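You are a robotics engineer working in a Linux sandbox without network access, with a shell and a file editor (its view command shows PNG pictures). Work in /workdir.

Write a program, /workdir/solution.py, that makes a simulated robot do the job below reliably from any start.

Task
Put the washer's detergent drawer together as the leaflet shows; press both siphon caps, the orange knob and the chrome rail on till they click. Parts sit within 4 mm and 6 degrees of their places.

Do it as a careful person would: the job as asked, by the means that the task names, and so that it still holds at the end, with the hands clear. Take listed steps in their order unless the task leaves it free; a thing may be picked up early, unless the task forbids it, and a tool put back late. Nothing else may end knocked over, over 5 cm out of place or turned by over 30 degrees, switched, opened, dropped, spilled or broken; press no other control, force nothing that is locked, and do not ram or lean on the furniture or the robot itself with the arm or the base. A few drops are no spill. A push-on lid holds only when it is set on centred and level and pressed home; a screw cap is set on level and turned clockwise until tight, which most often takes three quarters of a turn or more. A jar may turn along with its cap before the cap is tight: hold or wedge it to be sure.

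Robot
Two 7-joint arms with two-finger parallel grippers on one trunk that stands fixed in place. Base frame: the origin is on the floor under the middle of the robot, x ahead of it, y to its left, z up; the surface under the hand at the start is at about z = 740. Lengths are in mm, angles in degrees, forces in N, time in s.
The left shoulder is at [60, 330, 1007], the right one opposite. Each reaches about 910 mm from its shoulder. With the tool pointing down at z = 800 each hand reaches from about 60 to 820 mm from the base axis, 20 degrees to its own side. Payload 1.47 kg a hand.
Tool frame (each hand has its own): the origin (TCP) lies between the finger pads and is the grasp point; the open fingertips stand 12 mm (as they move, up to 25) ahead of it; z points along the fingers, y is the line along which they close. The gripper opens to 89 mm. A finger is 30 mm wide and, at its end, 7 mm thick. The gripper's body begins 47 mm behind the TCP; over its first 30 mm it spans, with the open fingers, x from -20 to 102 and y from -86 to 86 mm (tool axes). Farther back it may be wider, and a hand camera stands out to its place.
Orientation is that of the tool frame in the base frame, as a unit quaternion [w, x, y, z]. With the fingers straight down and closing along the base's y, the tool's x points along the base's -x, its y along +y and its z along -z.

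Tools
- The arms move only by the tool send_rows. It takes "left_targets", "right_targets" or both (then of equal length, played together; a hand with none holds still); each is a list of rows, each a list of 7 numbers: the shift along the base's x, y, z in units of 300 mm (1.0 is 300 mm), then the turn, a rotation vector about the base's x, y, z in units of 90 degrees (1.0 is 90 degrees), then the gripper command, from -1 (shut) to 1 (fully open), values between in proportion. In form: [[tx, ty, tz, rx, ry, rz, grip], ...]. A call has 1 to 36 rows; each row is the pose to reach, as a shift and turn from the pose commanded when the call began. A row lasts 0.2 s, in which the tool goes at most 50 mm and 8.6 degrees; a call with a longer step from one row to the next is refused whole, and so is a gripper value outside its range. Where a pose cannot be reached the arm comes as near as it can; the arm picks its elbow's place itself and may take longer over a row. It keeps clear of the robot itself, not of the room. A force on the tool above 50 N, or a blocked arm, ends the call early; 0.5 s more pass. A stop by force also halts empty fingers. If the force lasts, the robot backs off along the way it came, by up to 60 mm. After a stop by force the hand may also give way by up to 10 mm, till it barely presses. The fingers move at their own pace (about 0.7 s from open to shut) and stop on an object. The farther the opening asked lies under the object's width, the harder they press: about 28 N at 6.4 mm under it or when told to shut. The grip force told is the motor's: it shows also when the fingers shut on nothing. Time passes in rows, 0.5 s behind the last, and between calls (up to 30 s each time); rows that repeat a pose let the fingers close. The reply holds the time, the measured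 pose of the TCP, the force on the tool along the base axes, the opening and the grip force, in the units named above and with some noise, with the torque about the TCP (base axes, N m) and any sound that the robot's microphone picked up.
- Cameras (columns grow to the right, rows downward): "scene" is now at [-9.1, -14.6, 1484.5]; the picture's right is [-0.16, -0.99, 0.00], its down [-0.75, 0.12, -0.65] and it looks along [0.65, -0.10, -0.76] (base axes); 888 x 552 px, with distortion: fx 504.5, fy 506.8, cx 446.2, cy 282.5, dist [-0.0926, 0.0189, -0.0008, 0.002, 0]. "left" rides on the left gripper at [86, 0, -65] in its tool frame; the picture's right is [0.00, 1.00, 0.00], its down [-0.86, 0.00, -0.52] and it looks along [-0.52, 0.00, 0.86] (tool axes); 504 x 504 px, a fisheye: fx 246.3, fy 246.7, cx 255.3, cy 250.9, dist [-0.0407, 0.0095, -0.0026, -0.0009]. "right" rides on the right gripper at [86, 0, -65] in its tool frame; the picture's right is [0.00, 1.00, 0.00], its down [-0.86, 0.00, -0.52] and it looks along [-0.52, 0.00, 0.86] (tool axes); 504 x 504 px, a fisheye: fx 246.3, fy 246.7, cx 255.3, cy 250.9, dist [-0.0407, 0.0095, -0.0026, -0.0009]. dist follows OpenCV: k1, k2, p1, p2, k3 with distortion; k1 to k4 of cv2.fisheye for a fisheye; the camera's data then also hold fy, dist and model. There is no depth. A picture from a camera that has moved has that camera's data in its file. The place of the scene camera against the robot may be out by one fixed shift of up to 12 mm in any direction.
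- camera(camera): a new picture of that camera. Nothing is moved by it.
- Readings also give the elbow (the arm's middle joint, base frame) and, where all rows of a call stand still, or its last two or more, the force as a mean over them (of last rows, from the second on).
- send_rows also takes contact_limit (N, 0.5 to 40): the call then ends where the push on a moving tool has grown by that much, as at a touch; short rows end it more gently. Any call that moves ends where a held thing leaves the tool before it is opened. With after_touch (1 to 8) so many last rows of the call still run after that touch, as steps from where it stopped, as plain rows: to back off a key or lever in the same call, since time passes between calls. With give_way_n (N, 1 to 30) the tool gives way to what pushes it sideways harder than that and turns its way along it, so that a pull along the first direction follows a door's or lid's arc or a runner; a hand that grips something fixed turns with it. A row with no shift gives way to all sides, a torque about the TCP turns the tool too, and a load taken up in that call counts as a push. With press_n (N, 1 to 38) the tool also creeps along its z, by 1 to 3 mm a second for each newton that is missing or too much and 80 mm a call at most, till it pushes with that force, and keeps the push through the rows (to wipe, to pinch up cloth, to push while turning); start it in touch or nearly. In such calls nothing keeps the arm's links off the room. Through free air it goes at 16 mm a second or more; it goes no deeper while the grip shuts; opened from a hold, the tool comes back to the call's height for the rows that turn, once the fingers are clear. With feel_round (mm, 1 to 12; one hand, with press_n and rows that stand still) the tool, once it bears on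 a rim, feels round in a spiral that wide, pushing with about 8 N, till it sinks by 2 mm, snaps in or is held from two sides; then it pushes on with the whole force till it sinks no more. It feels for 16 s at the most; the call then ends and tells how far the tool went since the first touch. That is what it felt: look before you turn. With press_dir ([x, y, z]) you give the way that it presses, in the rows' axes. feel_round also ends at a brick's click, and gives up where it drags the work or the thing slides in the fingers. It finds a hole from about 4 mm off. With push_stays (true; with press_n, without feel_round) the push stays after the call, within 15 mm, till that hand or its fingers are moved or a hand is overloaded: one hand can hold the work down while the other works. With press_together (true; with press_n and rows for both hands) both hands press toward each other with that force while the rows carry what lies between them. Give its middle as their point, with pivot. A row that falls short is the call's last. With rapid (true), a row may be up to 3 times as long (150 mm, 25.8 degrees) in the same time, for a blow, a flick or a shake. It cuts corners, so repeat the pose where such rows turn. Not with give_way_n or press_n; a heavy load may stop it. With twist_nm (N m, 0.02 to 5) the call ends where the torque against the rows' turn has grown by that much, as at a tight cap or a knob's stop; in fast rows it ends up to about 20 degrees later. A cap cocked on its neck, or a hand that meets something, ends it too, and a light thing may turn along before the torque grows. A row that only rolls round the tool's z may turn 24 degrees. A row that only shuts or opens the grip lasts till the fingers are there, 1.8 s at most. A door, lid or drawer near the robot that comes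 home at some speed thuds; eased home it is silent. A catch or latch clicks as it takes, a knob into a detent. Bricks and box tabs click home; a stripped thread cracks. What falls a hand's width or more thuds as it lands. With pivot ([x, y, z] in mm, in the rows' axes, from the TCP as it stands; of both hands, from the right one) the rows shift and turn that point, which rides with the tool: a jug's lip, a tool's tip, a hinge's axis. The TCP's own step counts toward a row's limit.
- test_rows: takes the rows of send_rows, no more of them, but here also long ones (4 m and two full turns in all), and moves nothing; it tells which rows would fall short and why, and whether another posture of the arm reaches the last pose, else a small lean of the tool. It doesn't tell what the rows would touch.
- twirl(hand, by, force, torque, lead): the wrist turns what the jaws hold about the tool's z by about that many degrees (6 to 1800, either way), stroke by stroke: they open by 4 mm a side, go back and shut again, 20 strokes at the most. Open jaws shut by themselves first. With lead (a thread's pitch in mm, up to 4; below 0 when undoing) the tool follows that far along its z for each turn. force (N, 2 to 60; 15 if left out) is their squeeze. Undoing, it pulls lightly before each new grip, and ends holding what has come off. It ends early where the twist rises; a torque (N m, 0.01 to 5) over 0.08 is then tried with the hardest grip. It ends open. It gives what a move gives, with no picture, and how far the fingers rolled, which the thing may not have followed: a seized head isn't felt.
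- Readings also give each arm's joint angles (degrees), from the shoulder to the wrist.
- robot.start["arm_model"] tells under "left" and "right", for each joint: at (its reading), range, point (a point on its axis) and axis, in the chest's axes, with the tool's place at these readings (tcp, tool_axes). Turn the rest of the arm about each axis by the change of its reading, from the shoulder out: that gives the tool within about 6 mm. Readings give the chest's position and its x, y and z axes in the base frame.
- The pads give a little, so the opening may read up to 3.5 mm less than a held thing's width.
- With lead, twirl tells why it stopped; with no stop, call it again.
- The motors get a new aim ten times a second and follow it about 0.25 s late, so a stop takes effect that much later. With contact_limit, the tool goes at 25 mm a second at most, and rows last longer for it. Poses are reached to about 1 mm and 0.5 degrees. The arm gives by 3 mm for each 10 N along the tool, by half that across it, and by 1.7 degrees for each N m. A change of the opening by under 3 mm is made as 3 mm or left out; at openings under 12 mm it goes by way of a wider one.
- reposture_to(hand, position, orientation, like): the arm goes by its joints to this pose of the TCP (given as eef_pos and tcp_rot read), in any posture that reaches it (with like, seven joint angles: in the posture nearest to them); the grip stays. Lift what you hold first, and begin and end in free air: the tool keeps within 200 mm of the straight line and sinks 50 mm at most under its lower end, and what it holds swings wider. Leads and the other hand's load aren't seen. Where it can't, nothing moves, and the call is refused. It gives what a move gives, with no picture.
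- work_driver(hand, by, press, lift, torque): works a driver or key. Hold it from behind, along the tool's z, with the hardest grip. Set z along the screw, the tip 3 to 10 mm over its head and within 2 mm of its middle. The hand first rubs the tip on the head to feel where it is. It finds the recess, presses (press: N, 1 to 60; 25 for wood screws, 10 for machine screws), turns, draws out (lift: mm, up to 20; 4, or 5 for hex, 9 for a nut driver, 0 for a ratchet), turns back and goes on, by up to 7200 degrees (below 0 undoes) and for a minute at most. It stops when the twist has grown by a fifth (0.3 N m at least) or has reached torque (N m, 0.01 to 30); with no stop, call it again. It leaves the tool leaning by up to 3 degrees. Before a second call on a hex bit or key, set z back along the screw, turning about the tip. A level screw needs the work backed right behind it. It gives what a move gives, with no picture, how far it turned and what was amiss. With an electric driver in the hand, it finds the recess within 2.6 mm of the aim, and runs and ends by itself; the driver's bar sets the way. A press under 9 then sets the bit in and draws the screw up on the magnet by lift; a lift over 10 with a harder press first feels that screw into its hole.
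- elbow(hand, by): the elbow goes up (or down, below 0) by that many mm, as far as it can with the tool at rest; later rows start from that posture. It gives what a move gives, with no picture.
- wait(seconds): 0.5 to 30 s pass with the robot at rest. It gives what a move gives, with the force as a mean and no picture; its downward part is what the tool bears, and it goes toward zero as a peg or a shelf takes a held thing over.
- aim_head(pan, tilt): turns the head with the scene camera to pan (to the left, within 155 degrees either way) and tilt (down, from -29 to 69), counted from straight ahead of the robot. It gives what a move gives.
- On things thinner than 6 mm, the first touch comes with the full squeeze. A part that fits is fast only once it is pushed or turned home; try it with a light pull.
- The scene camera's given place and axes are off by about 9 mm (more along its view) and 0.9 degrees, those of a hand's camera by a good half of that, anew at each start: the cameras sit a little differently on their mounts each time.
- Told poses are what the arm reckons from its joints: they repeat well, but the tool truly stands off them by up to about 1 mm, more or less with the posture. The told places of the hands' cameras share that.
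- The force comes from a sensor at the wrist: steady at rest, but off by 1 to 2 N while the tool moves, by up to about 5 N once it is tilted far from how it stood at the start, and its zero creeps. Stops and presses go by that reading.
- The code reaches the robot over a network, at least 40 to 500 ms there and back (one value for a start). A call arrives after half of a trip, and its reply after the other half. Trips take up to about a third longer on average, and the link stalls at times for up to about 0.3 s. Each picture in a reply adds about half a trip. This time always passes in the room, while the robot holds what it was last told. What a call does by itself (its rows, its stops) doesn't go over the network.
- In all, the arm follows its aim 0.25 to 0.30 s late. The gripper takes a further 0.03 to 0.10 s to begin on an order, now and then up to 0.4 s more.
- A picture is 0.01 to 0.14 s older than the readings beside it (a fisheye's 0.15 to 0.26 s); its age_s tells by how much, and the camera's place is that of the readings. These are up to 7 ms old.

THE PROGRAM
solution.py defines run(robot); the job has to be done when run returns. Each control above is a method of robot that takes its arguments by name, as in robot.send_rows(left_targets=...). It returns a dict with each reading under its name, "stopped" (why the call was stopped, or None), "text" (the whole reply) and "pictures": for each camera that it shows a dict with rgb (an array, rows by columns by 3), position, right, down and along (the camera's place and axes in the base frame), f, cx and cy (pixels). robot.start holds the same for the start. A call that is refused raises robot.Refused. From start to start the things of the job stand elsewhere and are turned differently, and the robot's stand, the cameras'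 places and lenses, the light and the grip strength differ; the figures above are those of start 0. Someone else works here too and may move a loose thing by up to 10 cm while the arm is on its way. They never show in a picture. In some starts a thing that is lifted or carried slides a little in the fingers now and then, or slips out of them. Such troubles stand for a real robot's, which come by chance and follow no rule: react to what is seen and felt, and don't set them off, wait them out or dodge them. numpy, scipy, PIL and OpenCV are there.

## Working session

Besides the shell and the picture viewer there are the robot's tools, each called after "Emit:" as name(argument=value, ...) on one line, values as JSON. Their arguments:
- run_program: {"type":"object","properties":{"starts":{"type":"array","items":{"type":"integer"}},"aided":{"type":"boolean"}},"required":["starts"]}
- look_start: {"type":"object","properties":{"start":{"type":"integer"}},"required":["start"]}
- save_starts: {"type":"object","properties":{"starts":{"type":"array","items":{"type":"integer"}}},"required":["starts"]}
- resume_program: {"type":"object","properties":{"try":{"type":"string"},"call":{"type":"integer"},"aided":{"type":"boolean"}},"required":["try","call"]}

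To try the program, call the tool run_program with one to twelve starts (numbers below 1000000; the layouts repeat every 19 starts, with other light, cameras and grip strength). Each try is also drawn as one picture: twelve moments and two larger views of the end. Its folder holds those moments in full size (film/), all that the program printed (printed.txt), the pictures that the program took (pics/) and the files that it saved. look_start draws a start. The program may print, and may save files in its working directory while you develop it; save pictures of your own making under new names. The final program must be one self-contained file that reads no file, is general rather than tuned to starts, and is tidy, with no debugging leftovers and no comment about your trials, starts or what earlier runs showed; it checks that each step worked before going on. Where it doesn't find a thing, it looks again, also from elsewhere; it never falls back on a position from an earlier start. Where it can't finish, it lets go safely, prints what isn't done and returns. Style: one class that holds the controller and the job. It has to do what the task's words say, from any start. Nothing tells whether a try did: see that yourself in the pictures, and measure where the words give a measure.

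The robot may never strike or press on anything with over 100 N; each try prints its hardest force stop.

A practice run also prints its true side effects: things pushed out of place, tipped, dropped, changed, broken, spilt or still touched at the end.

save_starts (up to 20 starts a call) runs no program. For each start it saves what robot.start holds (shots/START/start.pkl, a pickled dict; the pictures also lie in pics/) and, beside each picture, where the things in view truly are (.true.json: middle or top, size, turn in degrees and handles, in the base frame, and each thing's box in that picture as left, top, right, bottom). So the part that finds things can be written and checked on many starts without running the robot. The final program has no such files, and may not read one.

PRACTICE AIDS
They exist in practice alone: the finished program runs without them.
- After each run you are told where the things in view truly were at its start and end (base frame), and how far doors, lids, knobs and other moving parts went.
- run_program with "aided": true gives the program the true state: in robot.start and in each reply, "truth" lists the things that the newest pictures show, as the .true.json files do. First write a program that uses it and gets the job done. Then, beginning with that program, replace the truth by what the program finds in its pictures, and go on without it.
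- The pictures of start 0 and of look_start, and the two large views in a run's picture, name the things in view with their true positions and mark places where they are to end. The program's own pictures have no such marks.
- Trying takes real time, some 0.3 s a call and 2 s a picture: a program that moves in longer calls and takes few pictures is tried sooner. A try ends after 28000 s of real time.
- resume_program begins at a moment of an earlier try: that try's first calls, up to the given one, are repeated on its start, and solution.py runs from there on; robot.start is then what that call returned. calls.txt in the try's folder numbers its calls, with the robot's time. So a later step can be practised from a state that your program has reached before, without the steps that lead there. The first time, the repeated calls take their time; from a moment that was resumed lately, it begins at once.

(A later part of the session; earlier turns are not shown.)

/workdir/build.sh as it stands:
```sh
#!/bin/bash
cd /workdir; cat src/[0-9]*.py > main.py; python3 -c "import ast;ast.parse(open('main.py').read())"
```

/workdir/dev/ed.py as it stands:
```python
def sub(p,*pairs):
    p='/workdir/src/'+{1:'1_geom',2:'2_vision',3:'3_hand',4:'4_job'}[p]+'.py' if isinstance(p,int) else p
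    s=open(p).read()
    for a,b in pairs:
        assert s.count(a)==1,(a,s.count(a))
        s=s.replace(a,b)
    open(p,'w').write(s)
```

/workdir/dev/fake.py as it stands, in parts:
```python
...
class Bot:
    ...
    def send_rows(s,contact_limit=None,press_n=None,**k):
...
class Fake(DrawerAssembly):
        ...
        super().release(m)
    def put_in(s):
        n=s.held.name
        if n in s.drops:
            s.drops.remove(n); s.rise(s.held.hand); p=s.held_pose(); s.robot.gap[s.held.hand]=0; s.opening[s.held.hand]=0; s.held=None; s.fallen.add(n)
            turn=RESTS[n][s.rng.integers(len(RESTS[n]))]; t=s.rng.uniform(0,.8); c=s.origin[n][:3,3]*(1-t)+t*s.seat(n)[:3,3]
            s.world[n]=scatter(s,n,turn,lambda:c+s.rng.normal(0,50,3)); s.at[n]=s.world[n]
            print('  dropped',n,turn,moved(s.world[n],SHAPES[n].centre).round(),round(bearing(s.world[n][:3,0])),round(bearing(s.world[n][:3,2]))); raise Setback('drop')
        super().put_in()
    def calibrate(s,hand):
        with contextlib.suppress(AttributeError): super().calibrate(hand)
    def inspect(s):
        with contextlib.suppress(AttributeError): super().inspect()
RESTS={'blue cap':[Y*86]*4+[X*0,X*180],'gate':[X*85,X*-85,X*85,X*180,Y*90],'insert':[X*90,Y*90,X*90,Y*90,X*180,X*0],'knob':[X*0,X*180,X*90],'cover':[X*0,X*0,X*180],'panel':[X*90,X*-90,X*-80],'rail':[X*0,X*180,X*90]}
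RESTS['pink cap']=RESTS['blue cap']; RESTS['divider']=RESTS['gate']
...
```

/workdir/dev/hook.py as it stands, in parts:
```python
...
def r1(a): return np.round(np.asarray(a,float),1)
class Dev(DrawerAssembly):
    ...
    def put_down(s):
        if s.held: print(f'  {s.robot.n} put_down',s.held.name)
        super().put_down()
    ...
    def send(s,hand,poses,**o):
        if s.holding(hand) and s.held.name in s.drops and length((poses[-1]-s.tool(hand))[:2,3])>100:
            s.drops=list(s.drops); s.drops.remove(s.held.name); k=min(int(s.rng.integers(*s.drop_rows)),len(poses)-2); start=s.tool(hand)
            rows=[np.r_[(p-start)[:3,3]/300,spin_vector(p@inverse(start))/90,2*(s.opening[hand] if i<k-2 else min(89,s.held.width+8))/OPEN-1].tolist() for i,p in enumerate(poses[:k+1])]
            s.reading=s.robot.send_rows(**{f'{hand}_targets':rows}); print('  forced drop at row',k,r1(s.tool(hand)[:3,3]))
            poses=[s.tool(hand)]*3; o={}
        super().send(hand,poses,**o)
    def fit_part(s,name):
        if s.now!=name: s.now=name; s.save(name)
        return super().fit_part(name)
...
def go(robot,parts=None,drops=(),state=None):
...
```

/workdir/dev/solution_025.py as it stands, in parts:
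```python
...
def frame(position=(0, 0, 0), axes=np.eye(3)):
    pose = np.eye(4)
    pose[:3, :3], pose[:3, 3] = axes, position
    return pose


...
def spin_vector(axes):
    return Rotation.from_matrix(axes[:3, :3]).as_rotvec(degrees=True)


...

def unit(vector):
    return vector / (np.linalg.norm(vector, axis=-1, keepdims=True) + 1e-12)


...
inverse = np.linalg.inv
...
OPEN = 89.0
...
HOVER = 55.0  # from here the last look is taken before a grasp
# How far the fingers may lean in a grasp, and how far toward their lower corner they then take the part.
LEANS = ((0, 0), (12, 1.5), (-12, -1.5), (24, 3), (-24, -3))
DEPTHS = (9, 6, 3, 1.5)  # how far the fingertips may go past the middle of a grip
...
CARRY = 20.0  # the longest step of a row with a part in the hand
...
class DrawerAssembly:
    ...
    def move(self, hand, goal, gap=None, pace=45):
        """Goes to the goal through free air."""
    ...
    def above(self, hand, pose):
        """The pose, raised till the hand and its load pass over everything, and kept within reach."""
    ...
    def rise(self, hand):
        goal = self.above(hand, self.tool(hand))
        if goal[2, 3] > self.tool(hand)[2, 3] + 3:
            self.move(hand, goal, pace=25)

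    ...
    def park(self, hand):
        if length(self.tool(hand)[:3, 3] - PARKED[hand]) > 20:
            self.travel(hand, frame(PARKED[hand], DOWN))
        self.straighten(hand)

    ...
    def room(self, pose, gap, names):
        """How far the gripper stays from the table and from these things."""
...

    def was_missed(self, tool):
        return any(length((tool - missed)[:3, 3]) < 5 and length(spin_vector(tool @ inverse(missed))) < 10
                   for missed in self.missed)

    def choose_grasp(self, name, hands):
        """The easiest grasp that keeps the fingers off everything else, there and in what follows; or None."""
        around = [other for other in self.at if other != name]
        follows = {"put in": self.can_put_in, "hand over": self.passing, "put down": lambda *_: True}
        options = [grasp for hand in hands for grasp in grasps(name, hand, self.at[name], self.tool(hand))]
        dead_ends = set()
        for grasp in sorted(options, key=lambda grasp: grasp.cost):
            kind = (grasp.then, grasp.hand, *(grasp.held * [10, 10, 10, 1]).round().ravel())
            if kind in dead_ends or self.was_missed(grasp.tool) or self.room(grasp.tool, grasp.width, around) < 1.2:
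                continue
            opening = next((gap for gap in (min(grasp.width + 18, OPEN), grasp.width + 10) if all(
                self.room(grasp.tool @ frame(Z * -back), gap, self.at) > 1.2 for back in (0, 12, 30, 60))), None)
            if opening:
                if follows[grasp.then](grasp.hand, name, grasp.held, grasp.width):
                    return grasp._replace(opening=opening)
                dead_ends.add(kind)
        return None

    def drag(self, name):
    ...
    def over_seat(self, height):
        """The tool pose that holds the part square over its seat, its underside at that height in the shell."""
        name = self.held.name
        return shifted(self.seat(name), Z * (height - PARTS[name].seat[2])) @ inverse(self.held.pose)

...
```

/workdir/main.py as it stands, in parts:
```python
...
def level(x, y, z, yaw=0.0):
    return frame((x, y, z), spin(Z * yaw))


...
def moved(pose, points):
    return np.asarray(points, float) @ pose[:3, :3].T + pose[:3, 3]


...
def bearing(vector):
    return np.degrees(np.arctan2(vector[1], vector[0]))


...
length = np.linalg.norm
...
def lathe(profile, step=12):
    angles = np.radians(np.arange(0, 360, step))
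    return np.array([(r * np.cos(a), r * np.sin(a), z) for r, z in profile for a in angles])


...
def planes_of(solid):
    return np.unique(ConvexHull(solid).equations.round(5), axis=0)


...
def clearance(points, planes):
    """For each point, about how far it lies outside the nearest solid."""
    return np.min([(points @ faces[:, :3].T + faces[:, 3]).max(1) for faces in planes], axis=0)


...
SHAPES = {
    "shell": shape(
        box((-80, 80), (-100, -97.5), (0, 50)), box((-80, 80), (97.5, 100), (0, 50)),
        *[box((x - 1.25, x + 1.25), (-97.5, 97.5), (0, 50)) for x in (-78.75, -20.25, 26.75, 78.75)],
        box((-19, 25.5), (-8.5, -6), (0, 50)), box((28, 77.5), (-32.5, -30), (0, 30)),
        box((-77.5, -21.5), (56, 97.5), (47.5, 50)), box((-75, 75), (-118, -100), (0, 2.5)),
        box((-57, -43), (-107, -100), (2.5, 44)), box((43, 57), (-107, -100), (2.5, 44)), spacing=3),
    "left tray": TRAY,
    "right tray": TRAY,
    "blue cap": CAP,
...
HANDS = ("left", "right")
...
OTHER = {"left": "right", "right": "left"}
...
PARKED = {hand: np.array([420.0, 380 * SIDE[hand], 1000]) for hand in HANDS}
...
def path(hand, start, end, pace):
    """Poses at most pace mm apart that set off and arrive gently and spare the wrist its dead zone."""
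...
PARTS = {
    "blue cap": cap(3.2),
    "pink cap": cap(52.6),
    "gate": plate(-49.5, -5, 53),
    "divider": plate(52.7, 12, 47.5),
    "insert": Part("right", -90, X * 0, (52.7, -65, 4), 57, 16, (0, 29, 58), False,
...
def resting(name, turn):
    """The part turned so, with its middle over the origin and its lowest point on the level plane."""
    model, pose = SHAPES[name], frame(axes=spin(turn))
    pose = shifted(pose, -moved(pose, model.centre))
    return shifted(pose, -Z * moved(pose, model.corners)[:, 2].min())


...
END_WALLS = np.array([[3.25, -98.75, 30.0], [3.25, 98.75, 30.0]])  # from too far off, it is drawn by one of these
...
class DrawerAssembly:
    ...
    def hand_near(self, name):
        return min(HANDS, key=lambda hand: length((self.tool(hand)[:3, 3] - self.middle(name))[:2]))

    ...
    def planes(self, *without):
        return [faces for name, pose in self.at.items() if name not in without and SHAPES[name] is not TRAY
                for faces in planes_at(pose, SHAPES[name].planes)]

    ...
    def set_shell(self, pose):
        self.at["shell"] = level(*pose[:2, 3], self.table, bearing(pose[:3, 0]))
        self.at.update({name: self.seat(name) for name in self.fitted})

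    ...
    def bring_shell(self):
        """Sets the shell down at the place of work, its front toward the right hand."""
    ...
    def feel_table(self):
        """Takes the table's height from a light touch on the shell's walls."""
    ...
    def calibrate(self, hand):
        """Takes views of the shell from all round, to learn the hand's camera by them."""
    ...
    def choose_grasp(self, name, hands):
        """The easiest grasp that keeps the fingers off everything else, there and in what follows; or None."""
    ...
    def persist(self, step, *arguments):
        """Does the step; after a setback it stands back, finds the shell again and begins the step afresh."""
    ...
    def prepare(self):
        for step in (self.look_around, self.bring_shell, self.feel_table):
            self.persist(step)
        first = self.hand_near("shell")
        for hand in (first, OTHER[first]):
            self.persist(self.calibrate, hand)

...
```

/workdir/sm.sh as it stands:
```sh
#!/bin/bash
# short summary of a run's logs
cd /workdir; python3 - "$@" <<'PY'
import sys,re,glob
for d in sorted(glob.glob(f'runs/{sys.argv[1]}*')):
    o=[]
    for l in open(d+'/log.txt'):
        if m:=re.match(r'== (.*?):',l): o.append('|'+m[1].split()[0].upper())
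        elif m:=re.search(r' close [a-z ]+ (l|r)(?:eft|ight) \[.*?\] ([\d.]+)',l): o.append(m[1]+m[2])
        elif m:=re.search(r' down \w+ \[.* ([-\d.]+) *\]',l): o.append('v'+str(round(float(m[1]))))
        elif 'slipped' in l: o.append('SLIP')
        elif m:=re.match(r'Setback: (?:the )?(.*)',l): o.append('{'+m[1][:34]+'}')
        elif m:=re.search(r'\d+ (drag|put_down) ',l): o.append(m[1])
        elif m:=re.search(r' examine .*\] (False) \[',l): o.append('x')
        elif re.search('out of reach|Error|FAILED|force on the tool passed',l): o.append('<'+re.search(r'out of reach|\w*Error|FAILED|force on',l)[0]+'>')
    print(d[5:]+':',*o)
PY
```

View /tmp/m.png

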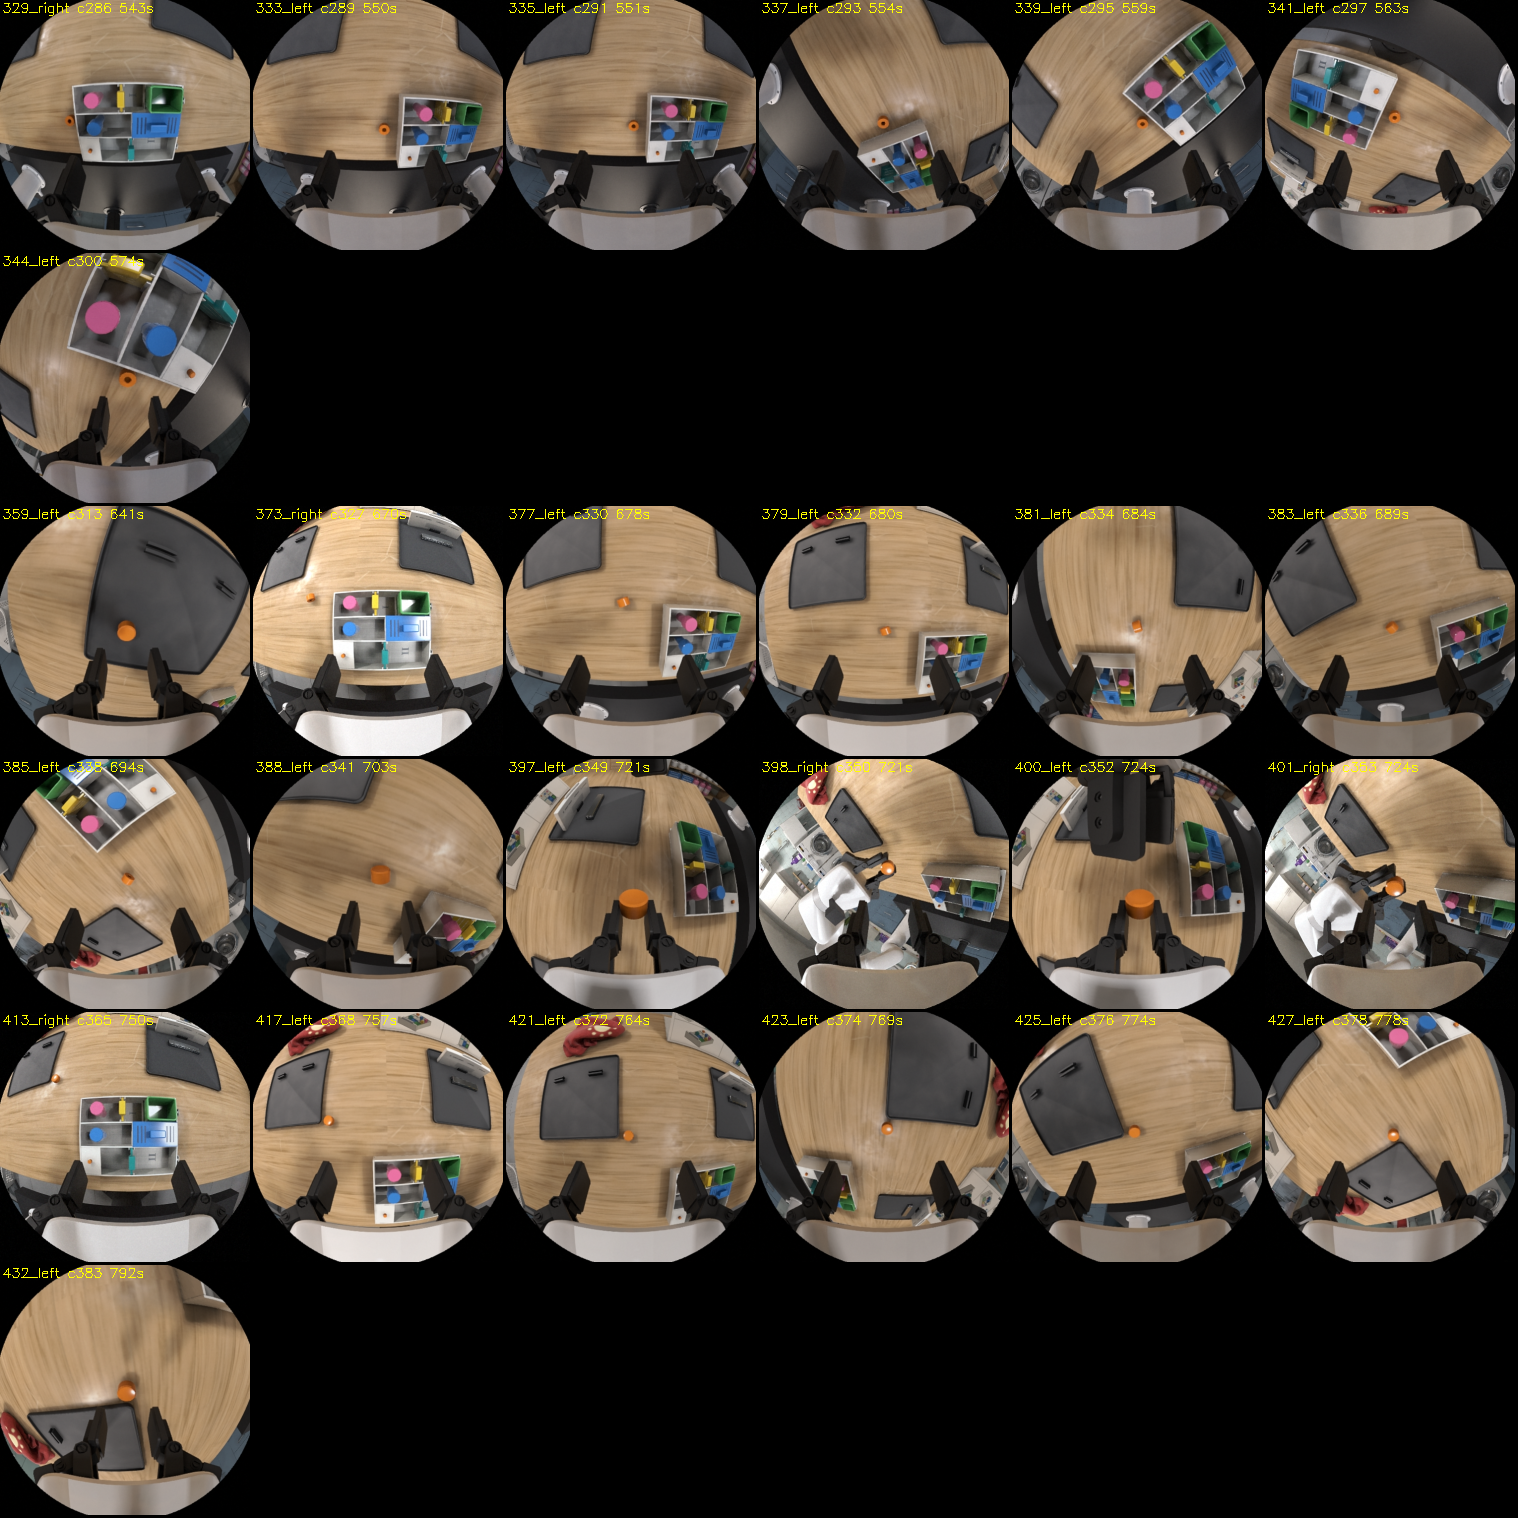

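```bash
cd /workdir && python3 - <<'E'
import sys; sys.path.insert(0,'dev')
from ed import sub
sub(4,('''    def missing(self):
''','''    def on_bench(self):
        shell = self.at["shell"]
        return length((shell[:3, 3] - self.bench)[:2]) < 30 and abs(bearing(shell[:3, 0])) < 10

    def missing(self):
'''),
('''            shell = self.at["shell"]
            if length((shell[:3, 3] - self.bench)[:2]) < 30 and abs(bearing(shell[:3, 0])) < 10:
                return
''','''            if self.on_bench():
                return
'''),
('''min(END_WALLS, key=lambda wall: moved(shell, wall)[0])''','''min(END_WALLS, key=lambda wall: moved(self.at["shell"], wall)[0])'''),
('''    def fit_part(self, name):
        if name not in self.fitted:
''','''    def fit_part(self, name):
        if not self.fitted and not self.on_bench():
            self.put_down()
            self.set_up()
        if name not in self.fitted:
'''),
('''    def prepare(self):
        for step in (self.look_around, self.bring_shell, self.feel_table):
            self.persist(step)
        first = self.hand_near("shell")
        for hand in (first, OTHER[first]):
            self.persist(self.calibrate, hand)

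''',''),
('''            self.prepare()
''','''            self.persist(self.look_around)
            self.persist(self.set_up)
'''),
('''    # ------------------------------------------------------------ taking a part
''','''    def set_up(self):
        """Brings the empty shell to the place of work, and learns the table's height and both hand cameras by it."""
        self.bring_shell()
        self.feel_table()
        first = self.hand_near("shell")
        for hand in (first, OTHER[first]):
            self.calibrate(hand)

    # ------------------------------------------------------------ taking a part
'''))
E
./build.sh; cat dev/hook.py; grep -n prepare dev/*.py
```

```text
"dev wrapper: logs calls, keeps overlays of fits, saves the state at checkpoints, can force drops"
from dv import *
import main,time,traceback,os
LOG=[]
_fit=main.fit
def fit_logged(name,guess,views,*a,**k):
    f=_fit(name,guess,views,*a,**k); LOG.append((name,views,f)); del LOG[:-30]; return f
main.fit=fit_logged
class Spy:
    def __init__(s,r,n=0): s.r=r; s.n=n; s.Refused=r.Refused; s.start=r.start; s.t=r.start['time']
    def __getattr__(s,k):
        def call(**kw):
            out=getattr(s.r,k)(**kw); s.n+=1; s.t=out.get('time',s.t)
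            txt=' | '.join(l for l in out['text'].split('\n') if l and not l.startswith(('time','left_','right_','chest','head pan','left joints','right joints','stops so far')))
            if k!='camera' and txt and ('changed by as much' not in txt[:160] or 'heard' in txt): print(f'  [{s.n} t={s.t}]',txt[:22] if 'changed by as much' in txt else txt[:200]+str(out.get('left_joint angles') if 'left_targets' in kw else out.get('right_joint angles'))*('reach' in txt))
            return out
        return call
def dump(f,d):
    d=dict(d); d['views']=[tuple(v._replace(rgb=cv2.imencode('.png',v.rgb)[1])) for v in d['views']]; pickle.dump(d,open(f,'wb'))
def r1(a): return np.round(np.asarray(a,float),1)
class Dev(DrawerAssembly):
    sh=(); wanted=None; now=None; drops=(); drop_rows=(2,9); rng=np.random.default_rng()
    def save(s,tag):
        pickle.dump({k:v for k,v in s.__dict__.items() if k not in('robot','reading')},open(f'state_{s.robot.n}.pkl','wb')); print(f'== {tag}: call {s.robot.n} t={s.robot.t} real={time.time()-T0:.0f} cpu={time.process_time():.0f}')
    def crops(s,name,views,f,tag,size=220):
        out=[]
        for v,m in zip(views,f.matches):
            im=draw(v,name,f.pose,m,size=size); cv2.putText(im,f'{s.robot.n} {tag} {f.score:.2f}',(2,12),0,.4,(0,255,255),1); out.append(cv2.copyMakeBorder(im,0,max(0,size-im.shape[0]),0,max(0,size-im.shape[1]),0))
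        return out
    def examine(s,name,spot):
        del LOG[:]; ok=super().examine(name,spot); L=[l for l in LOG if l[0]==name and len(l[1])>1]
        print(f'  {s.robot.n} examine',name,r1(spot),ok,[round(float(l[2].score),2) for l in L][-8:],ok and f'{r1(s.middle(name))} x{r1(s.at[name][:3,0])} z{r1(s.at[name][:3,2])}')
        if L:
            l=min(L,key=lambda l:length(l[2].pose-s.at[name]) if ok else -l[2].score); CROPS.extend(s.crops(name,l[1],l[2],'exam')); dump(f'exam_{s.robot.n}.pkl',dict(views=l[1],name=name,spot=spot,at=dict(s.at),fitted=list(s.fitted),table=s.table))
        return ok
    def choose_grasp(s,name,hands):
        t=time.process_time(); g=super().choose_grasp(name,hands)
        if g and len(hands)>1: print(f'  {s.robot.n} grasp',name,g.hand,g.then,round(g.cost),r1(posture(g.tool)),g.width,g.opening,f'cpu {time.process_time()-t:.1f}')
        return g
    drags=()
    def take(s,name):
        if name in s.drags and name in s.fallen: s.drags=[n for n in s.drags if n!=name]; s.drag(name); raise Setback('forced drag')
        super().take(name)
    def drag(s,name):
        a=s.middle(name); super().drag(name); print(f'  {s.robot.n} drag',name,r1(a),r1(s.middle(name)-a),[r1(s.reading[f'{h}_force']) for h in HANDS])
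    def hand_over(s,g):
        print(f'  {s.robot.n} hand_over',g.then,g.width,g.opening); super().hand_over(g)
    def put_down(s):
        if s.held: print(f'  {s.robot.n} put_down',s.held.name)
        super().put_down()
    def observe(s,view,centre,wanted):
        s.wanted=wanted; return super().observe(view,centre,wanted)
    def locate(s,name,view,centre):
        f=super().locate(name,view,centre)
        if name==s.wanted:
            print(f'  {s.robot.n} locate',name,round(f.score,2),None if f.pose is None else f'{r1(moved(f.pose,SHAPES[name].centre))} x{bearing(f.pose[:3,0]):.0f} z{bearing(f.pose[:3,2]):.0f} tilt{angle_between(f.pose[:3,2],Z):.0f}')
            if f.pose is not None and (f.score<.7 or name in s.fallen): CROPS.extend(s.crops(name,[view],f,'loc'))
        return f
    def find_large(s,name,*a):
        f=super().find_large(name,*a); print(f'  {s.robot.n} large',name,round(f.score,2),r1(f.pose[:3,3]),round(bearing(f.pose[:3,0]))); return f
    def refit_shell(s,views,covers=()):
        b=s.at['shell']
        try: super().refit_shell(views,covers)
        finally: s.sh=(round(float(LOG[-1][2].score),2),r1((s.at['shell']-b)[:2,3]))
        if len(views)==1 and (s.sh[0]<.7 or length(s.sh[1])>2): print(f'  {s.robot.n} refit',*s.sh)
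    def find_in_hand(s,views):
        n=s.held.name; b=s.held.pose; del LOG[:]
        dump(f'meas_{s.robot.n}.pkl',dict(views=views,held=tuple(s.held),tool=s.tool(s.held.hand),at=dict(s.at),fitted=list(s.fitted)))
        try: return super().find_in_hand(views)
        finally:
            f=min([l[2] for l in LOG if l[0]==n],key=lambda f:length(f.pose-s.held_pose()) if s.held else -f.score); CROPS.extend(s.crops(n,views,f,'hand'))
            d=inverse(s.seat(n))@f.pose
            print(f'  {s.robot.n} hand {n} {f.score:.2f} shell',*s.sh,'off',r1(d[:3,3]),r1(spin_vector(d)),'slid',r1((s.held.pose-b)[:3,3]) if s.held else None)
    def align(s,hand,views):
        super().align(hand,views); print('  cal',hand,show(s.mount[hand]),show(s.at['shell']))
    def inspect(s):
        del LOG[:]; s.save('inspect')
        try: super().inspect()
        finally:
            for n,views,f in LOG:
                if n in PARTS and len(views)==2:
                    d=inverse(s.seat(n))@f.pose; print(f'  inspect {n} {f.score:.2f}',r1(d[:3,3]),r1(spin_vector(d))); CROPS.extend(s.crops(n,views,f,'insp'))
    def close_on(s,hand,name,tool,held,width):
        try: super().close_on(hand,name,tool,held,width)
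        finally: print(f'  {s.robot.n} close',name,hand,r1(posture(tool)),width,s.gap(hand),*(['short',r1((inverse(s.tool(hand))@tool)[:3,3])] if not s.holding(hand) else []))
    def release(s,margin):
        if margin<10: d=inverse(s.seat(s.held.name))@s.held_pose(); print(f'  {s.robot.n} release',r1(d[:3,3]))
        super().release(margin)
    def touch(s,hand,shift,force,pace=2):
        t=super().touch(hand,shift,force,pace)
        if force==12 and s.held: print(f'  {s.robot.n} down',t,r1((inverse(s.seat(s.held.name))@s.held_pose())[:3,3]))
        elif s.opening[hand]==0 and not s.held: print(f'  {s.robot.n} touch',force,t,round(s.tool(hand)[2,3]-fingertip(0)-s.table,1),r1(s.reading[f'{hand}_force']))
        return t
    def send(s,hand,poses,**o):
        if s.holding(hand) and s.held.name in s.drops and length((poses[-1]-s.tool(hand))[:2,3])>100:
            s.drops=list(s.drops); s.drops.remove(s.held.name); k=min(int(s.rng.integers(*s.drop_rows)),len(poses)-2); start=s.tool(hand)
            rows=[np.r_[(p-start)[:3,3]/300,spin_vector(p@inverse(start))/90,2*(s.opening[hand] if i<k-2 else min(89,s.held.width+8))/OPEN-1].tolist() for i,p in enumerate(poses[:k+1])]
            s.reading=s.robot.send_rows(**{f'{hand}_targets':rows}); print('  forced drop at row',k,r1(s.tool(hand)[:3,3]))
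            poses=[s.tool(hand)]*3; o={}
        super().send(hand,poses,**o)
    def fit_part(s,name):
        if s.now!=name: s.now=name; s.save(name)
        return super().fit_part(name)
CROPS=[]; T0=time.time()
def finish():
    for k in range(0,len(CROPS),40): sheet(f'fits{k//40}.png',[CROPS[i:i+8] for i in range(k,min(k+40,len(CROPS)),8)])
def start(robot,state=None):
    n=int(state.split('_')[-1][:-4]) if state else 0
    j=Dev(Spy(robot,n))
    if state: j.__dict__.update(pickle.load(open(state,'rb')))
    return j
def go(robot,parts=None,drops=(),state=None):
    j=start(robot,state); j.drops=drops; real=sys.stdout; sys.stdout=open('log.txt','w',buffering=1)
    try:
        if parts is None: j.run()
        else:
            if not state: j.prepare()
            for n in parts:
                try: j.persist(j.fit_part,n)
                except Setback as e:
                    print('FAILED',n,e)
                    if j.held: j.put_down()
            j.stand_back()
    except Exception: traceback.print_exc(file=sys.stdout)
    finish(); print(f'end t={j.robot.t} real={time.time()-T0:.0f} cpu={time.process_time():.0f}'); sys.stdout.close(); sys.stdout=real
    print(*[l.strip()[:110] for l in open('log.txt') if re.search('Setback|Error|Not done|together|FAILED',l)][-8:],sep='\n')
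dev/collect.py:4:    j.prepare()
dev/hook.py:117:            if not state: j.prepare()
dev/solution_025.py:1589:    def prepare(self):
dev/solution_025.py:1608:            self.prepare()
```

```bash
cd /workdir && sed -i 's/if not state: j.prepare()/if not state: j.persist(j.look_around); j.persist(j.set_up)/' dev/hook.py && cat > dev/chan.py <<'E'
"grasps for parts lying in the shell's channels: chan.py name n"
from dv import *
import main,time
class Bot:
    class Refused(Exception): pass
    start={f'{h}_{k}':v for h in HANDS for k,v in (('eef_pos',PARKED[h]),('tcp_rot',[0,1,0,0]))}
name=sys.argv[1]; rng=np.random.default_rng(1)
if len(sys.argv)>3: exec(sys.argv[3],main.__dict__)
j=DrawerAssembly(Bot); j.bench=np.array([380,0,740.]); j.at={'left tray':level(640,250,740),'right tray':level(640,-290,740)}
j.fitted=list(PARTS)[:list(PARTS).index(name)]; j.set_shell(level(380,0,740))
posts=[planes_of(moved(j.at['shell'],lathe([(4,0),(4,35)])+(x,60,0))) for x in (3.2,52.6)]
res=[]; T=0
while len(res)<int(sys.argv[2]):
    turn=Y*86 if 'cap' in name else [X*0,X*90,X*180][rng.integers(3)]
    local=level(rng.uniform(-77,77),rng.uniform(-97,97),3,rng.uniform(0,360))@resting(name,turn); pose=j.at['shell']@local
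    if clearance(moved(pose,SHAPES[name].points),j.planes(name)+posts).min()<0 or (local[0,3]<-20 and local[1,3]>56): continue
    j.at[name]=pose; t=time.process_time(); g=j.choose_grasp(name,HANDS); T=max(T,time.process_time()-t)
    res.append(g is not None)
    if '-v' in sys.argv: print(moved(local,SHAPES[name].centre).round(),local[:3,2].round(1),g and (g.hand,g.then,g.width))
print(name,np.mean(res),'max cpu',round(T,1))
E
cd dev; export OMP_NUM_THREADS=1; (python3 chan.py 'pink cap' 30; python3 chan.py knob 30) & (L='LEANS=LEANS+((0,6),(0,-6))'; python3 chan.py 'pink cap' 30 $L | sed 's/^/new /'; python3 chan.py knob 30 $L| sed 's/^/new /'); wait
```

```text
pink cap 0.16666666666666666 max cpu 6.5
new pink cap 0.3 max cpu 9.4
Still running in the background as job /tmp/bash_jobs.1000/bfa6b4db73c2 (pid 12109).
```

```bash
sleep 200; cat /tmp/bash_jobs.1000/bfa6b4db73c2/stdout /tmp/bash_jobs.1000/bfa6b4db73c2/stderr; ps aux | grep chan.py | head -3
```

```text
pink cap 0.16666666666666666 max cpu 6.5
new pink cap 0.3 max cpu 9.4
agent    12255  0.0  0.0   4320  2684 ?        S    03:44   0:00 grep chan.py
```

```bash
cat /tmp/bash_jobs.1000/bfa6b4db73c2/stdout; kill -- -$(cat /tmp/bash_jobs.1000/bfa6b4db73c2/pid); cd /workdir/dev; export OMP_NUM_THREADS=1; timeout 400 python3 chan.py 'pink cap' 24 'LEANS=LEANS+((0,6),(0,-6))' -v
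```

```text
pink cap 0.16666666666666666 max cpu 6.5
new pink cap 0.3 max cpu 9.4
[-46. -46.  16.] [ 0.  -1.   0.1] ('right', 'put down', 54)
[-44.  27.  16.] [ 0.3 -0.9  0.1] None
[-52. -24.  16.] [-0.4  0.9  0.1] None
[-48. -21.  16.] [0.1 1.  0.1] ('right', 'put down', 54)
[-53.   2.  16.] [0.6 0.8 0.1] None
[-44.  54.  16.] [-0.2  1.   0.1] None
[-45.  12.  16.] [ 0.2 -1.   0.1] ('left', 'put down', 54)
[44.  0. 16.] [0.2 1.  0.1] None
[-50.  63.  16.] [-0.3  0.9  0.1] None
[-55.  18.  16.] [ 0.4 -0.9  0.1] None
[-45. -15.  16.] [-0.2 -1.   0.1] ('right', 'put down', 54)
[-38. -42.  16.] [-0.1 -1.   0.1] ('right', 'put down', 54)
[-46.  29.  16.] [-0.1  1.   0.1] None
[  3. -61.  16.] [0.1 1.  0.1] None
[44. 20. 16.] [0.3 1.  0.1] None
[-41.  -3.  16.] [ 0.  -1.   0.1] ('right', 'put down', 54)
[-51.  -1.  16.] [-0.5 -0.8  0.1] None
[-54.  59.  16.] [0.2 1.  0.1] None
[ -4. -50.  16.] [ 0.1 -1.   0.1] None
[-45.   2.  16.] [-0.4  0.9  0.1] None
[53. 20. 16.] [-0.2 -1.   0.1] ('left', 'put down', 54)
[  2. -53.  16.] [0.1 1.  0.1] None
[-57. -15.  16.] [-0.3  1.   0.1] None
[-49.  70.  16.] [0.7 0.7 0.1] None
pink cap 0.2916666666666667 max cpu 9.4
```

```bash
cd /workdir && python3 - <<'E'
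import sys; sys.path.insert(0,'dev')
from ed import sub
sub('dev/hook.py',('''    def fit_part(s,name):
''','''    late=()
    def put_in(s):
        hand,name=s.held[:2]
        if name in s.late:
            s.late=list(s.late); s.late.remove(name); s.park(OTHER[hand]); s.rise(hand)
            goal=s.above(hand,s.over_seat(PARTS[name].entry)); poses=path(hand,s.tool(hand),goal,CARRY); left=s.rng.uniform(0,90)
            k=max(7,min(i for i,p in enumerate(poses) if length((p-goal)[:2,3])<=left)); s.move(hand,poses[k-7]); start=s.tool(hand); poses=poses[k-6:k+1]
            rows=[np.r_[(p-start)[:3,3]/300,spin_vector(p@inverse(start))/90,2*(s.opening[hand] if i<4 else min(89,s.held.width+8))/OPEN-1].tolist() for i,p in enumerate(poses)]
            s.reading=s.robot.send_rows(**{f'{hand}_targets':rows}); print('  forced drop, left',round(left),r1(s.tool(hand)[:3,3]))
            s.send(hand,[s.tool(hand)]*3)
        super().put_in()
    def fit_part(s,name):
'''))
sub(3,("LEANS = ((0, 0), (12, 1.5), (-12, -1.5), (24, 3), (-24, -3))","LEANS = ((0, 0), (12, 1.5), (-12, -1.5), (24, 3), (-24, -3), (0, 6), (0, -6))"),
("# How far the fingers may lean in a grasp, and how far toward their lower corner they then take the part.","# How far the fingers may lean in a grasp, and how far toward one edge of their pads they then take the part."))
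sub(4,('''        dead_ends = set()
        for grasp in sorted(options, key=lambda grasp: grasp.cost):
            kind = (grasp.then, grasp.hand, *(grasp.held * [10, 10, 10, 1]).round().ravel())
            if kind in dead_ends or self.was_missed(grasp.tool) or self.room(grasp.tool, grasp.width, around) < 1.2:
                continue
            opening = next((gap for gap in (min(grasp.width + 18, OPEN), grasp.width + 10) if all(
                self.room(grasp.tool @ frame(Z * -back), gap, self.at) > 1.2 for back in (0, 12, 30, 60))), None)
            if opening:
                if follows[grasp.then](grasp.hand, name, grasp.held, grasp.width):
                    return grasp._replace(opening=opening)
                dead_ends.add(kind)
        return None
''','''        dead_ends = set()
        for grasp in sorted(options, key=lambda grasp: grasp.cost):
            place, sequel = rough(grasp.tool), (grasp.then, grasp.hand, rough(grasp.held))
            if place in dead_ends or sequel in dead_ends:
                continue
            opening = self.opening_for(name, grasp)
            if opening and follows[grasp.then](grasp.hand, name, grasp.held, grasp.width):
                return grasp._replace(opening=opening)
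            dead_ends.add(sequel if opening else place)
        return None
'''),
('''        around = [other for other in self.at if other != name]
        follows''','''        follows'''),
('''    def was_missed(self, tool):
        return any(length((tool - missed)[:3, 3]) < 5 and length(spin_vector(tool @ inverse(missed))) < 10
                   for missed in self.missed)
''','''    def opening_for(self, name, grasp):
        """An opening with which the fingers get to the grasp; None if there is none, or if it failed before."""
        tool, around = grasp.tool, [other for other in self.at if other != name]
        if self.room(tool, grasp.width, around) < 1.2 or any(
                length((tool - missed)[:3, 3]) < 5 and length(spin_vector(tool @ inverse(missed))) < 10
                for missed in self.missed):
            return None
        return next((gap for gap in (min(grasp.width + 18, OPEN), grasp.width + 10) if all(
            self.room(tool @ frame(Z * -back), gap, self.at) > 1.2 for back in (0, 12, 30, 60))), None)
'''))
sub(1,('''def unit(vector):''','''def rough(pose):
    """A key that is the same for nearly equal poses."""
    return tuple((pose[:3] * [30, 30, 30, 1]).round().ravel())


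def unit(vector):'''))
E
./build.sh; cat > solution.py <<'E'
import sys; sys.path.insert(0,'/workdir/dev')
from hook import *
Dev.late=list(PARTS)
def run(robot): go(robot,parts=list(PARTS))
E
cd dev; OMP_NUM_THREADS=1 timeout 500 python3 chan.py knob 6 'pass' -v
```

```text
[  6. -33.  15.] [-1.  -0.2  0. ] None
[-46. -46.  11.] [0. 0. 1.] ('right', 'put in', 24)
[-39.  52.  11.] [ 0. -0. -1.] None
[  7. -59.  11.] [0. 0. 1.] None
[-40. -47.  15.] [ 0.4 -0.9  0. ] None
[41. 38. 11.] [ 0. -0. -1.] None
knob 0.16666666666666666 max cpu 27.4
```

Emit:
run_program(starts=[0,1,2,3])

```text
start 0: the program ran to its end; ended at 3486 s after 1649 calls; force stops 0; side effects: none; picture: runs/027_start0/film.png
truly, at the start (base frame, mm): detergent drawer shell middle [677.0, -59.0, 769.0], turned -78.0 degrees; liquid gate middle [710.0, 157.0, 775.0], turned -97.0 degrees; drawer divider middle [725.0, 276.0, 775.0], turned -97.0 degrees; prewash insert middle [614.0, -249.0, 773.0], turned -99.0 degrees; softener cover middle [594.0, -383.0, 756.0], turned -9.0 degrees; drawer front panel middle [736.0, -338.0, 782.0], turned -99.0 degrees; blue siphon cap middle [664.0, 208.0, 757.0], turned -72.0 degrees; pink siphon cap middle [549.0, 155.0, 757.0], turned 85.0 degrees; release knob middle [617.0, 299.0, 752.0], turned -97.0 degrees; chrome grip rail middle [673.0, -329.0, 751.0], turned -99.0 degrees; drawer front tray middle [658.0, -327.0, 749.0], turned -99.0 degrees; drawer insert tray middle [658.0, 223.0, 749.0], turned -97.0 degrees
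truly, at the end (base frame, mm): detergent drawer shell middle [394.0, -19.0, 769.0], turned -1.0 degrees; liquid gate middle [345.0, -14.0, 775.0], turned 179.0 degrees; drawer divider middle [448.0, 1.0, 775.0], turned 179.0 degrees; prewash insert middle [446.0, -76.0, 773.0], turned -1.0 degrees; softener cover middle [338.0, -291.0, 754.0], turned 58.0 degrees; drawer front panel middle [648.0, -116.0, 751.0], turned 147.0 degrees; blue siphon cap middle [445.0, 74.0, 771.0], turned 39.0 degrees; pink siphon cap middle [591.0, -24.0, 767.0], turned -157.0 degrees; release knob middle [408.0, 106.0, 748.0], turned 31.0 degrees; chrome grip rail middle [624.0, -128.0, 769.0], turned 0.0 degrees; drawer front tray middle [637.0, -366.0, 749.0], turned -97.0 degrees; drawer insert tray middle [655.0, 226.0, 749.0], turned -99.0 degrees
FAILED panel
Setback: the rail slipped out of the fingers.
Setback: there is nothing under the rail to take it.
Setback: there is nothing under the rail to take it.
Setback: there is nothing under the rail to take it.
Setback: there is nothing under the rail to take it.
Setback: there is nothing under the rail to take it.
FAILED rail

start 1: the program ran to its end; ended at 3007 s after 1473 calls; force stops 0; side effects: none; picture: runs/027_start1/film.png
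truly, at the start (base frame, mm): detergent drawer shell middle [604.0, -41.0, 769.0], turned -75.0 degrees; liquid gate middle [662.0, 162.0, 775.0], turned -86.0 degrees; drawer divider middle [655.0, 281.0, 775.0], turned -86.0 degrees; prewash insert middle [557.0, -243.0, 773.0], turned -85.0 degrees; softener cover middle [568.0, -378.0, 756.0], turned 5.0 degrees; drawer front panel middle [696.0, -302.0, 782.0], turned -85.0 degrees; blue siphon cap middle [501.0, 221.0, 757.0], turned 78.0 degrees; pink siphon cap middle [563.0, 137.0, 757.0], turned 114.0 degrees; release knob middle [544.0, 285.0, 752.0], turned -86.0 degrees; chrome grip rail middle [633.0, -307.0, 751.0], turned -85.0 degrees; drawer insert tray middle [598.0, 218.0, 749.0], turned -86.0 degrees; drawer front tray middle [618.0, -308.0, 749.0], turned -85.0 degrees
truly, at the end (base frame, mm): detergent drawer shell middle [315.0, -13.0, 769.0], turned 1.0 degrees; liquid gate middle [266.0, -11.0, 775.0], turned 1.0 degrees; drawer divider middle [367.0, 9.0, 775.0], turned 1.0 degrees; prewash insert middle [370.0, -68.0, 773.0], turned 0.0 degrees; softener cover middle [319.0, -56.0, 794.0], turned 1.0 degrees; drawer front panel middle [317.0, -115.0, 782.0], turned 1.0 degrees; blue siphon cap middle [361.0, 81.0, 771.0], turned 43.0 degrees; pink siphon cap middle [539.0, -45.0, 767.0], turned -170.0 degrees; release knob middle [264.0, 72.0, 798.0], turned -45.0 degrees; chrome grip rail middle [318.0, -119.0, 822.0], turned 1.0 degrees; drawer front tray middle [618.0, -308.0, 749.0], turned -85.0 degrees; drawer insert tray middle [602.0, 215.0, 749.0], turned -84.0 degrees; hand towel middle [566.0, -709.0, 1173.0], its own corners [[445.0, -712.0, 1045.0], [684.0, -719.0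, 1047.0], [682.0, -696.0, 1055.0], [448.0, -701.0, 1056.0]], 6% lying open
FAILED pink cap
Setback: the gate slipped out of the fingers.
Setback: the divider slipped out of the fingers.
Setback: the insert slipped out of the fingers.
Setback: the cover slipped out of the fingers.
Setback: the knob slipped out of the fingers.
Setback: the panel slipped out of the fingers.
Setback: the rail slipped out of the fingers.

start 2: the program ran to its end; ended at 2858 s after 1500 calls; force stops 0; side effects: none; picture: runs/027_start2/film.png
truly, at the start (base frame, mm): detergent drawer shell middle [622.0, 39.0, 769.0], turned -97.0 degrees; liquid gate middle [673.0, 256.0, 775.0], turned -90.0 degrees; drawer divider middle [674.0, 376.0, 775.0], turned -90.0 degrees; prewash insert middle [545.0, -158.0, 773.0], turned -84.0 degrees; softener cover middle [558.0, -292.0, 756.0], turned 6.0 degrees; drawer front panel middle [685.0, -214.0, 782.0], turned -84.0 degrees; blue siphon cap middle [616.0, 255.0, 757.0], turned 47.0 degrees; pink siphon cap middle [636.0, 361.0, 757.0], turned 83.0 degrees; release knob middle [564.0, 387.0, 752.0], turned -90.0 degrees; chrome grip rail middle [621.0, -221.0, 751.0], turned -84.0 degrees; drawer insert tray middle [613.0, 316.0, 749.0], turned -90.0 degrees; drawer front tray middle [606.0, -222.0, 749.0], turned -84.0 degrees
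truly, at the end (base frame, mm): detergent drawer shell middle [321.0, 6.0, 769.0], turned 11.0 degrees; liquid gate middle [272.0, 1.0, 775.0], turned -169.0 degrees; drawer divider middle [326.0, 188.0, 771.0], turned 180.0 degrees; prewash insert middle [383.0, -38.0, 773.0], turned 11.0 degrees; softener cover middle [333.0, -36.0, 794.0], turned 11.0 degrees; drawer front panel middle [341.0, -94.0, 782.0], turned 11.0 degrees; blue siphon cap middle [370.0, 49.0, 756.0], turned 160.0 degrees; pink siphon cap middle [540.0, 49.0, 767.0], turned -37.0 degrees; release knob middle [255.0, 81.0, 798.0], turned 179.0 degrees; chrome grip rail middle [342.0, -98.0, 822.0], turned 11.0 degrees; hand towel middle [566.0, -609.0, 1173.0], its own corners [[445.0, -612.0, 1045.0], [684.0, -619.0, 1047.0], [682.0, -596.0, 1055.0], [448.0, -601.0, 1056.0]], 6% lying open; drawer insert tray middle [614.0, 315.0, 749.0], turned -89.0 degrees; drawer front tray middle [606.0, -222.0, 749.0], turned -85.0 degrees
FAILED divider
Setback: the insert slipped out of the fingers.
Setback: the cover slipped out of the fingers.
Setback: the fingers did not close on the knob.
Setback: the knob slipped out of the fingers.
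Setback: the panel slipped out of the fingers.
Setback: the rail slipped out of the fingers.
Setback: there is nothing under the rail to take it.

start 3: the program ran to its end; ended at 2313 s after 1169 calls; force stops 0; side effects: none; picture: runs/027_start3/film.png
truly, at the start (base frame, mm): detergent drawer shell middle [597.0, -19.0, 769.0], turned -82.0 degrees; liquid gate middle [668.0, 171.0, 775.0], turned -86.0 degrees; drawer divider middle [660.0, 290.0, 775.0], turned -86.0 degrees; prewash insert middle [550.0, -208.0, 773.0], turned -84.0 degrees; softener cover middle [565.0, -342.0, 756.0], turned 6.0 degrees; drawer front panel middle [690.0, -263.0, 782.0], turned -84.0 degrees; blue siphon cap middle [624.0, 131.0, 757.0], turned 168.0 degrees; pink siphon cap middle [589.0, 179.0, 757.0], turned -123.0 degrees; release knob middle [550.0, 294.0, 752.0], turned -86.0 degrees; chrome grip rail middle [627.0, -270.0, 751.0], turned -84.0 degrees; drawer front tray middle [612.0, -272.0, 749.0], turned -84.0 degrees; drawer insert tray middle [604.0, 227.0, 749.0], turned -86.0 degrees
truly, at the end (base frame, mm): detergent drawer shell middle [340.0, -2.0, 769.0], turned 0.0 degrees; liquid gate middle [291.0, 2.0, 775.0], turned 0.0 degrees; drawer divider middle [541.0, -24.0, 771.0], turned 0.0 degrees; prewash insert middle [393.0, -59.0, 773.0], turned -180.0 degrees; softener cover middle [344.0, -45.0, 794.0], turned 0.0 degrees; drawer front panel middle [342.0, -105.0, 782.0], turned 0.0 degrees; blue siphon cap middle [385.0, 29.0, 756.0], turned 4.0 degrees; pink siphon cap middle [392.0, 67.0, 779.0], turned -158.0 degrees; release knob middle [290.0, 83.0, 798.0], turned 39.0 degrees; chrome grip rail middle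 [342.0, -108.0, 822.0], turned -180.0 degrees; drawer front tray middle [612.0, -272.0, 749.0], turned -84.0 degrees; drawer insert tray middle [604.0, 227.0, 749.0], turned -86.0 degrees; hand towel middle [566.0, -709.0, 1173.0], its own corners [[445.0, -712.0, 1045.0], [684.0, -719.0, 1047.0], [682.0, -696.0, 1055.0], [448.0, -701.0, 1056.0]], 6% lying open
Setback: the divider does not go in.
Setback: the divider does not go in.
FAILED divider
Setback: the insert slipped out of the fingers.
Setback: the cover slipped out of the fingers.
Setback: the knob slipped out of the fingers.
Setback: the panel slipped out of the fingers.
Setback: the rail slipped out of the fingers.
```

```bash
cd /workdir; ./sm.sh 027 | cut -c1-2600
```

```text
027_start0: {views of the shell do not agree.} |BLUE l19 r26 SLIP x x x x x x x x x x {blue cap is not to be seen.} drag {there was no room to take the blue} drag {there was no room to take the blue} drag {there was no room to take the blue} drag {there was no room to take the blue} <FAILED> |PINK l19 r26 SLIP x r19 l26 v10 v22 v10 v22 v10 put_down {pink cap does not go in.} r26 v11 v11 v11 v11 v10 put_down {pink cap does not go in.} r26 v11 v11 v11 v22 v11 put_down {pink cap does not go in.} r26 v11 v11 v22 v22 v10 put_down {pink cap does not go in.} r26 v11 v11 v11 v11 v11 put_down {pink cap does not go in.} <FAILED> |GATE l12 SLIP r53 l12 v0 |DIVIDER l12 SLIP r47.5 l12 v0 |INSERT r60 SLIP r60 l60 v2 |COVER r30 SLIP drag {there was no room to take the cove} drag {there was no room to take the cove} drag {there was no room to take the cove} drag {there was no room to take the cove} drag {there was no room to take the cove} <FAILED> |KNOB l24 SLIP {knob is gone from where it was.} {knob is gone from where it was.} l24 {fingers did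 not close on the knob.} drag {there was no room to take the knob} drag {there was no room to take the knob} <FAILED> |PANEL r13.5 SLIP v0 r69 put_down {right hand does not reach that far} {right hand does not reach that far} put_down x x x x x {panel is not to be seen.} drag {there was no room to take the pane} x x x x x {panel is not to be seen.} <FAILED> |RAIL r22 SLIP r22 v-7 {there is nothing under the rail to} v-7 {there is nothing under the rail to} v-7 {there is nothing under the rail to} v-6 {there is nothing under the rail to} v-7 {there is nothing under the rail to} <FAILED> put_down
027_start1: |BLUE l19 r26 SLIP x x x x x x {blue cap is not to be seen.} x x x x x x {blue cap is not to be seen.} x x x x x x {blue cap is not to be seen.} x x x x x x {blue cap is not to be seen.} x x x x x x {blue cap is not to be seen.} <FAILED> |PINK l19 r26 SLIP x l19 r26 v11 v11 v11 v11 v11 put_down {pink cap does not go in.} r26 v12 v12 v12 v21 v12 put_down {pink cap does not go in.} r26 v11 v11 v11 v11 v11 put_down {pink cap does not go in.} r26 v12 v12 v12 v11 v12 put_down {pink cap does not go in.} r26 v11 v11 v11 v11 v11 put_down {pink cap does not go in.} <FAILED> |GATE l12 SLIP v2 l26 put_down l53 r26 v1 |DIVIDER l12 SLIP v2 r61 l47.5 v15 |INSERT r60 SLIP r60 v2 |COVER r30 SLIP r30 v0 |KNOB l24 SLIP l24 r24 v3 |PANEL r13.5 SLIP r69 l13.5 v1 |RAIL r22 SLIP r22 v-1
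027_start2: |BLUE l19 r26 SLIP x v0 l54 {fingers met something on the way t} v0 l54 {fingers met something on the way t} v0 l54 {fingers met something on the way t} v12 l54 {fingers met something on the way t} v0 l54 {fingers met something on the way t} <FAILED> |PINK l19 r26 SLIP x l19 r26 v17 v17 v17 v17 v17 put_down {pink cap does not go in.} l26 v18 v18 v18 v21 v18 put_down {pink cap does not go in.} l26 v22 v22 v18 v22 v18 put_down {pink cap does not go in.} l26 v17 v21 v17 v22 v17 put_down {pink cap does not go in.} l26 v18 v23 v18 v18 v18 put_down {pink cap does not go in.} <FAILED> |GATE l12 SLIP r26 v44 v-1 |DIVIDER l12 SLIP l47.5 r26 v27 v28 v27 v28 v28 put_down {divider does not go in.} r47.5 l26 v28 v28 v28 v28 v28 put_down {divider does not go in.} l12 v27 v27 v26 v26 v26 put_down {divider does not go in.} l26 v27 v27 v27 v27 v27 put_down {divider does not go in.} l12 v26 v27 v26 v27 v27 put_down {divider does not go in.} <FAILED> |INSERT r60 SLIP r60 v4 |COVER r30 SLIP r30 v1 |KNOB l24 {fingers did not close on the knob.} l24 SLIP l24 put_down l24 r24 v2 |PANEL r13.5 SLIP r69 l13.5 v1 |RAIL r22 SLIP v6 r14.5 put_down r14.5 l22 v-6 {there is nothing under the rail to} v1
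027_start3: |BLUE l19 r26 SLIP x v-1 r54 {fingers met something on the way t} v-1 r54 {fingers met something on the way t} drag {there was no room to take the blue} v0 l54 {fingers met something on the way t} v0 l54 {fingers met something on the way t} <FAILED> |PINK l19 r26 SLIP x r19 l26 v1 |GATE l12 SLIP l12 v1 |DIVIDER l12 SLIP l47.5 r12 v20 v20 v20 v20 v20 put_down {divider does not go in.} r47.5 l26 v21 v21 v21 v21 v21 put_down {divider does not go in.} l47.5 r12 v21 v21 v20 v21 v21 put_down {divider does not go in.} r47.5 l12 v19 v20 v19 v20 v20 put_down {divider does not go in.} r12 v20 v20 v20 v20 v20 put_down {divider does not go in.} <FAILED> |INSERT r60 SLIP r46 l46 v2 |COVER r30 SLIP r30 v0 |KNOB l24 SLIP l24 v2 |PANEL r13.5 SLIP v0 r69 put_down r69 l13.5 put_down l13.5 v1 |RAIL r22 SLIP r14.5 l22 v2
```

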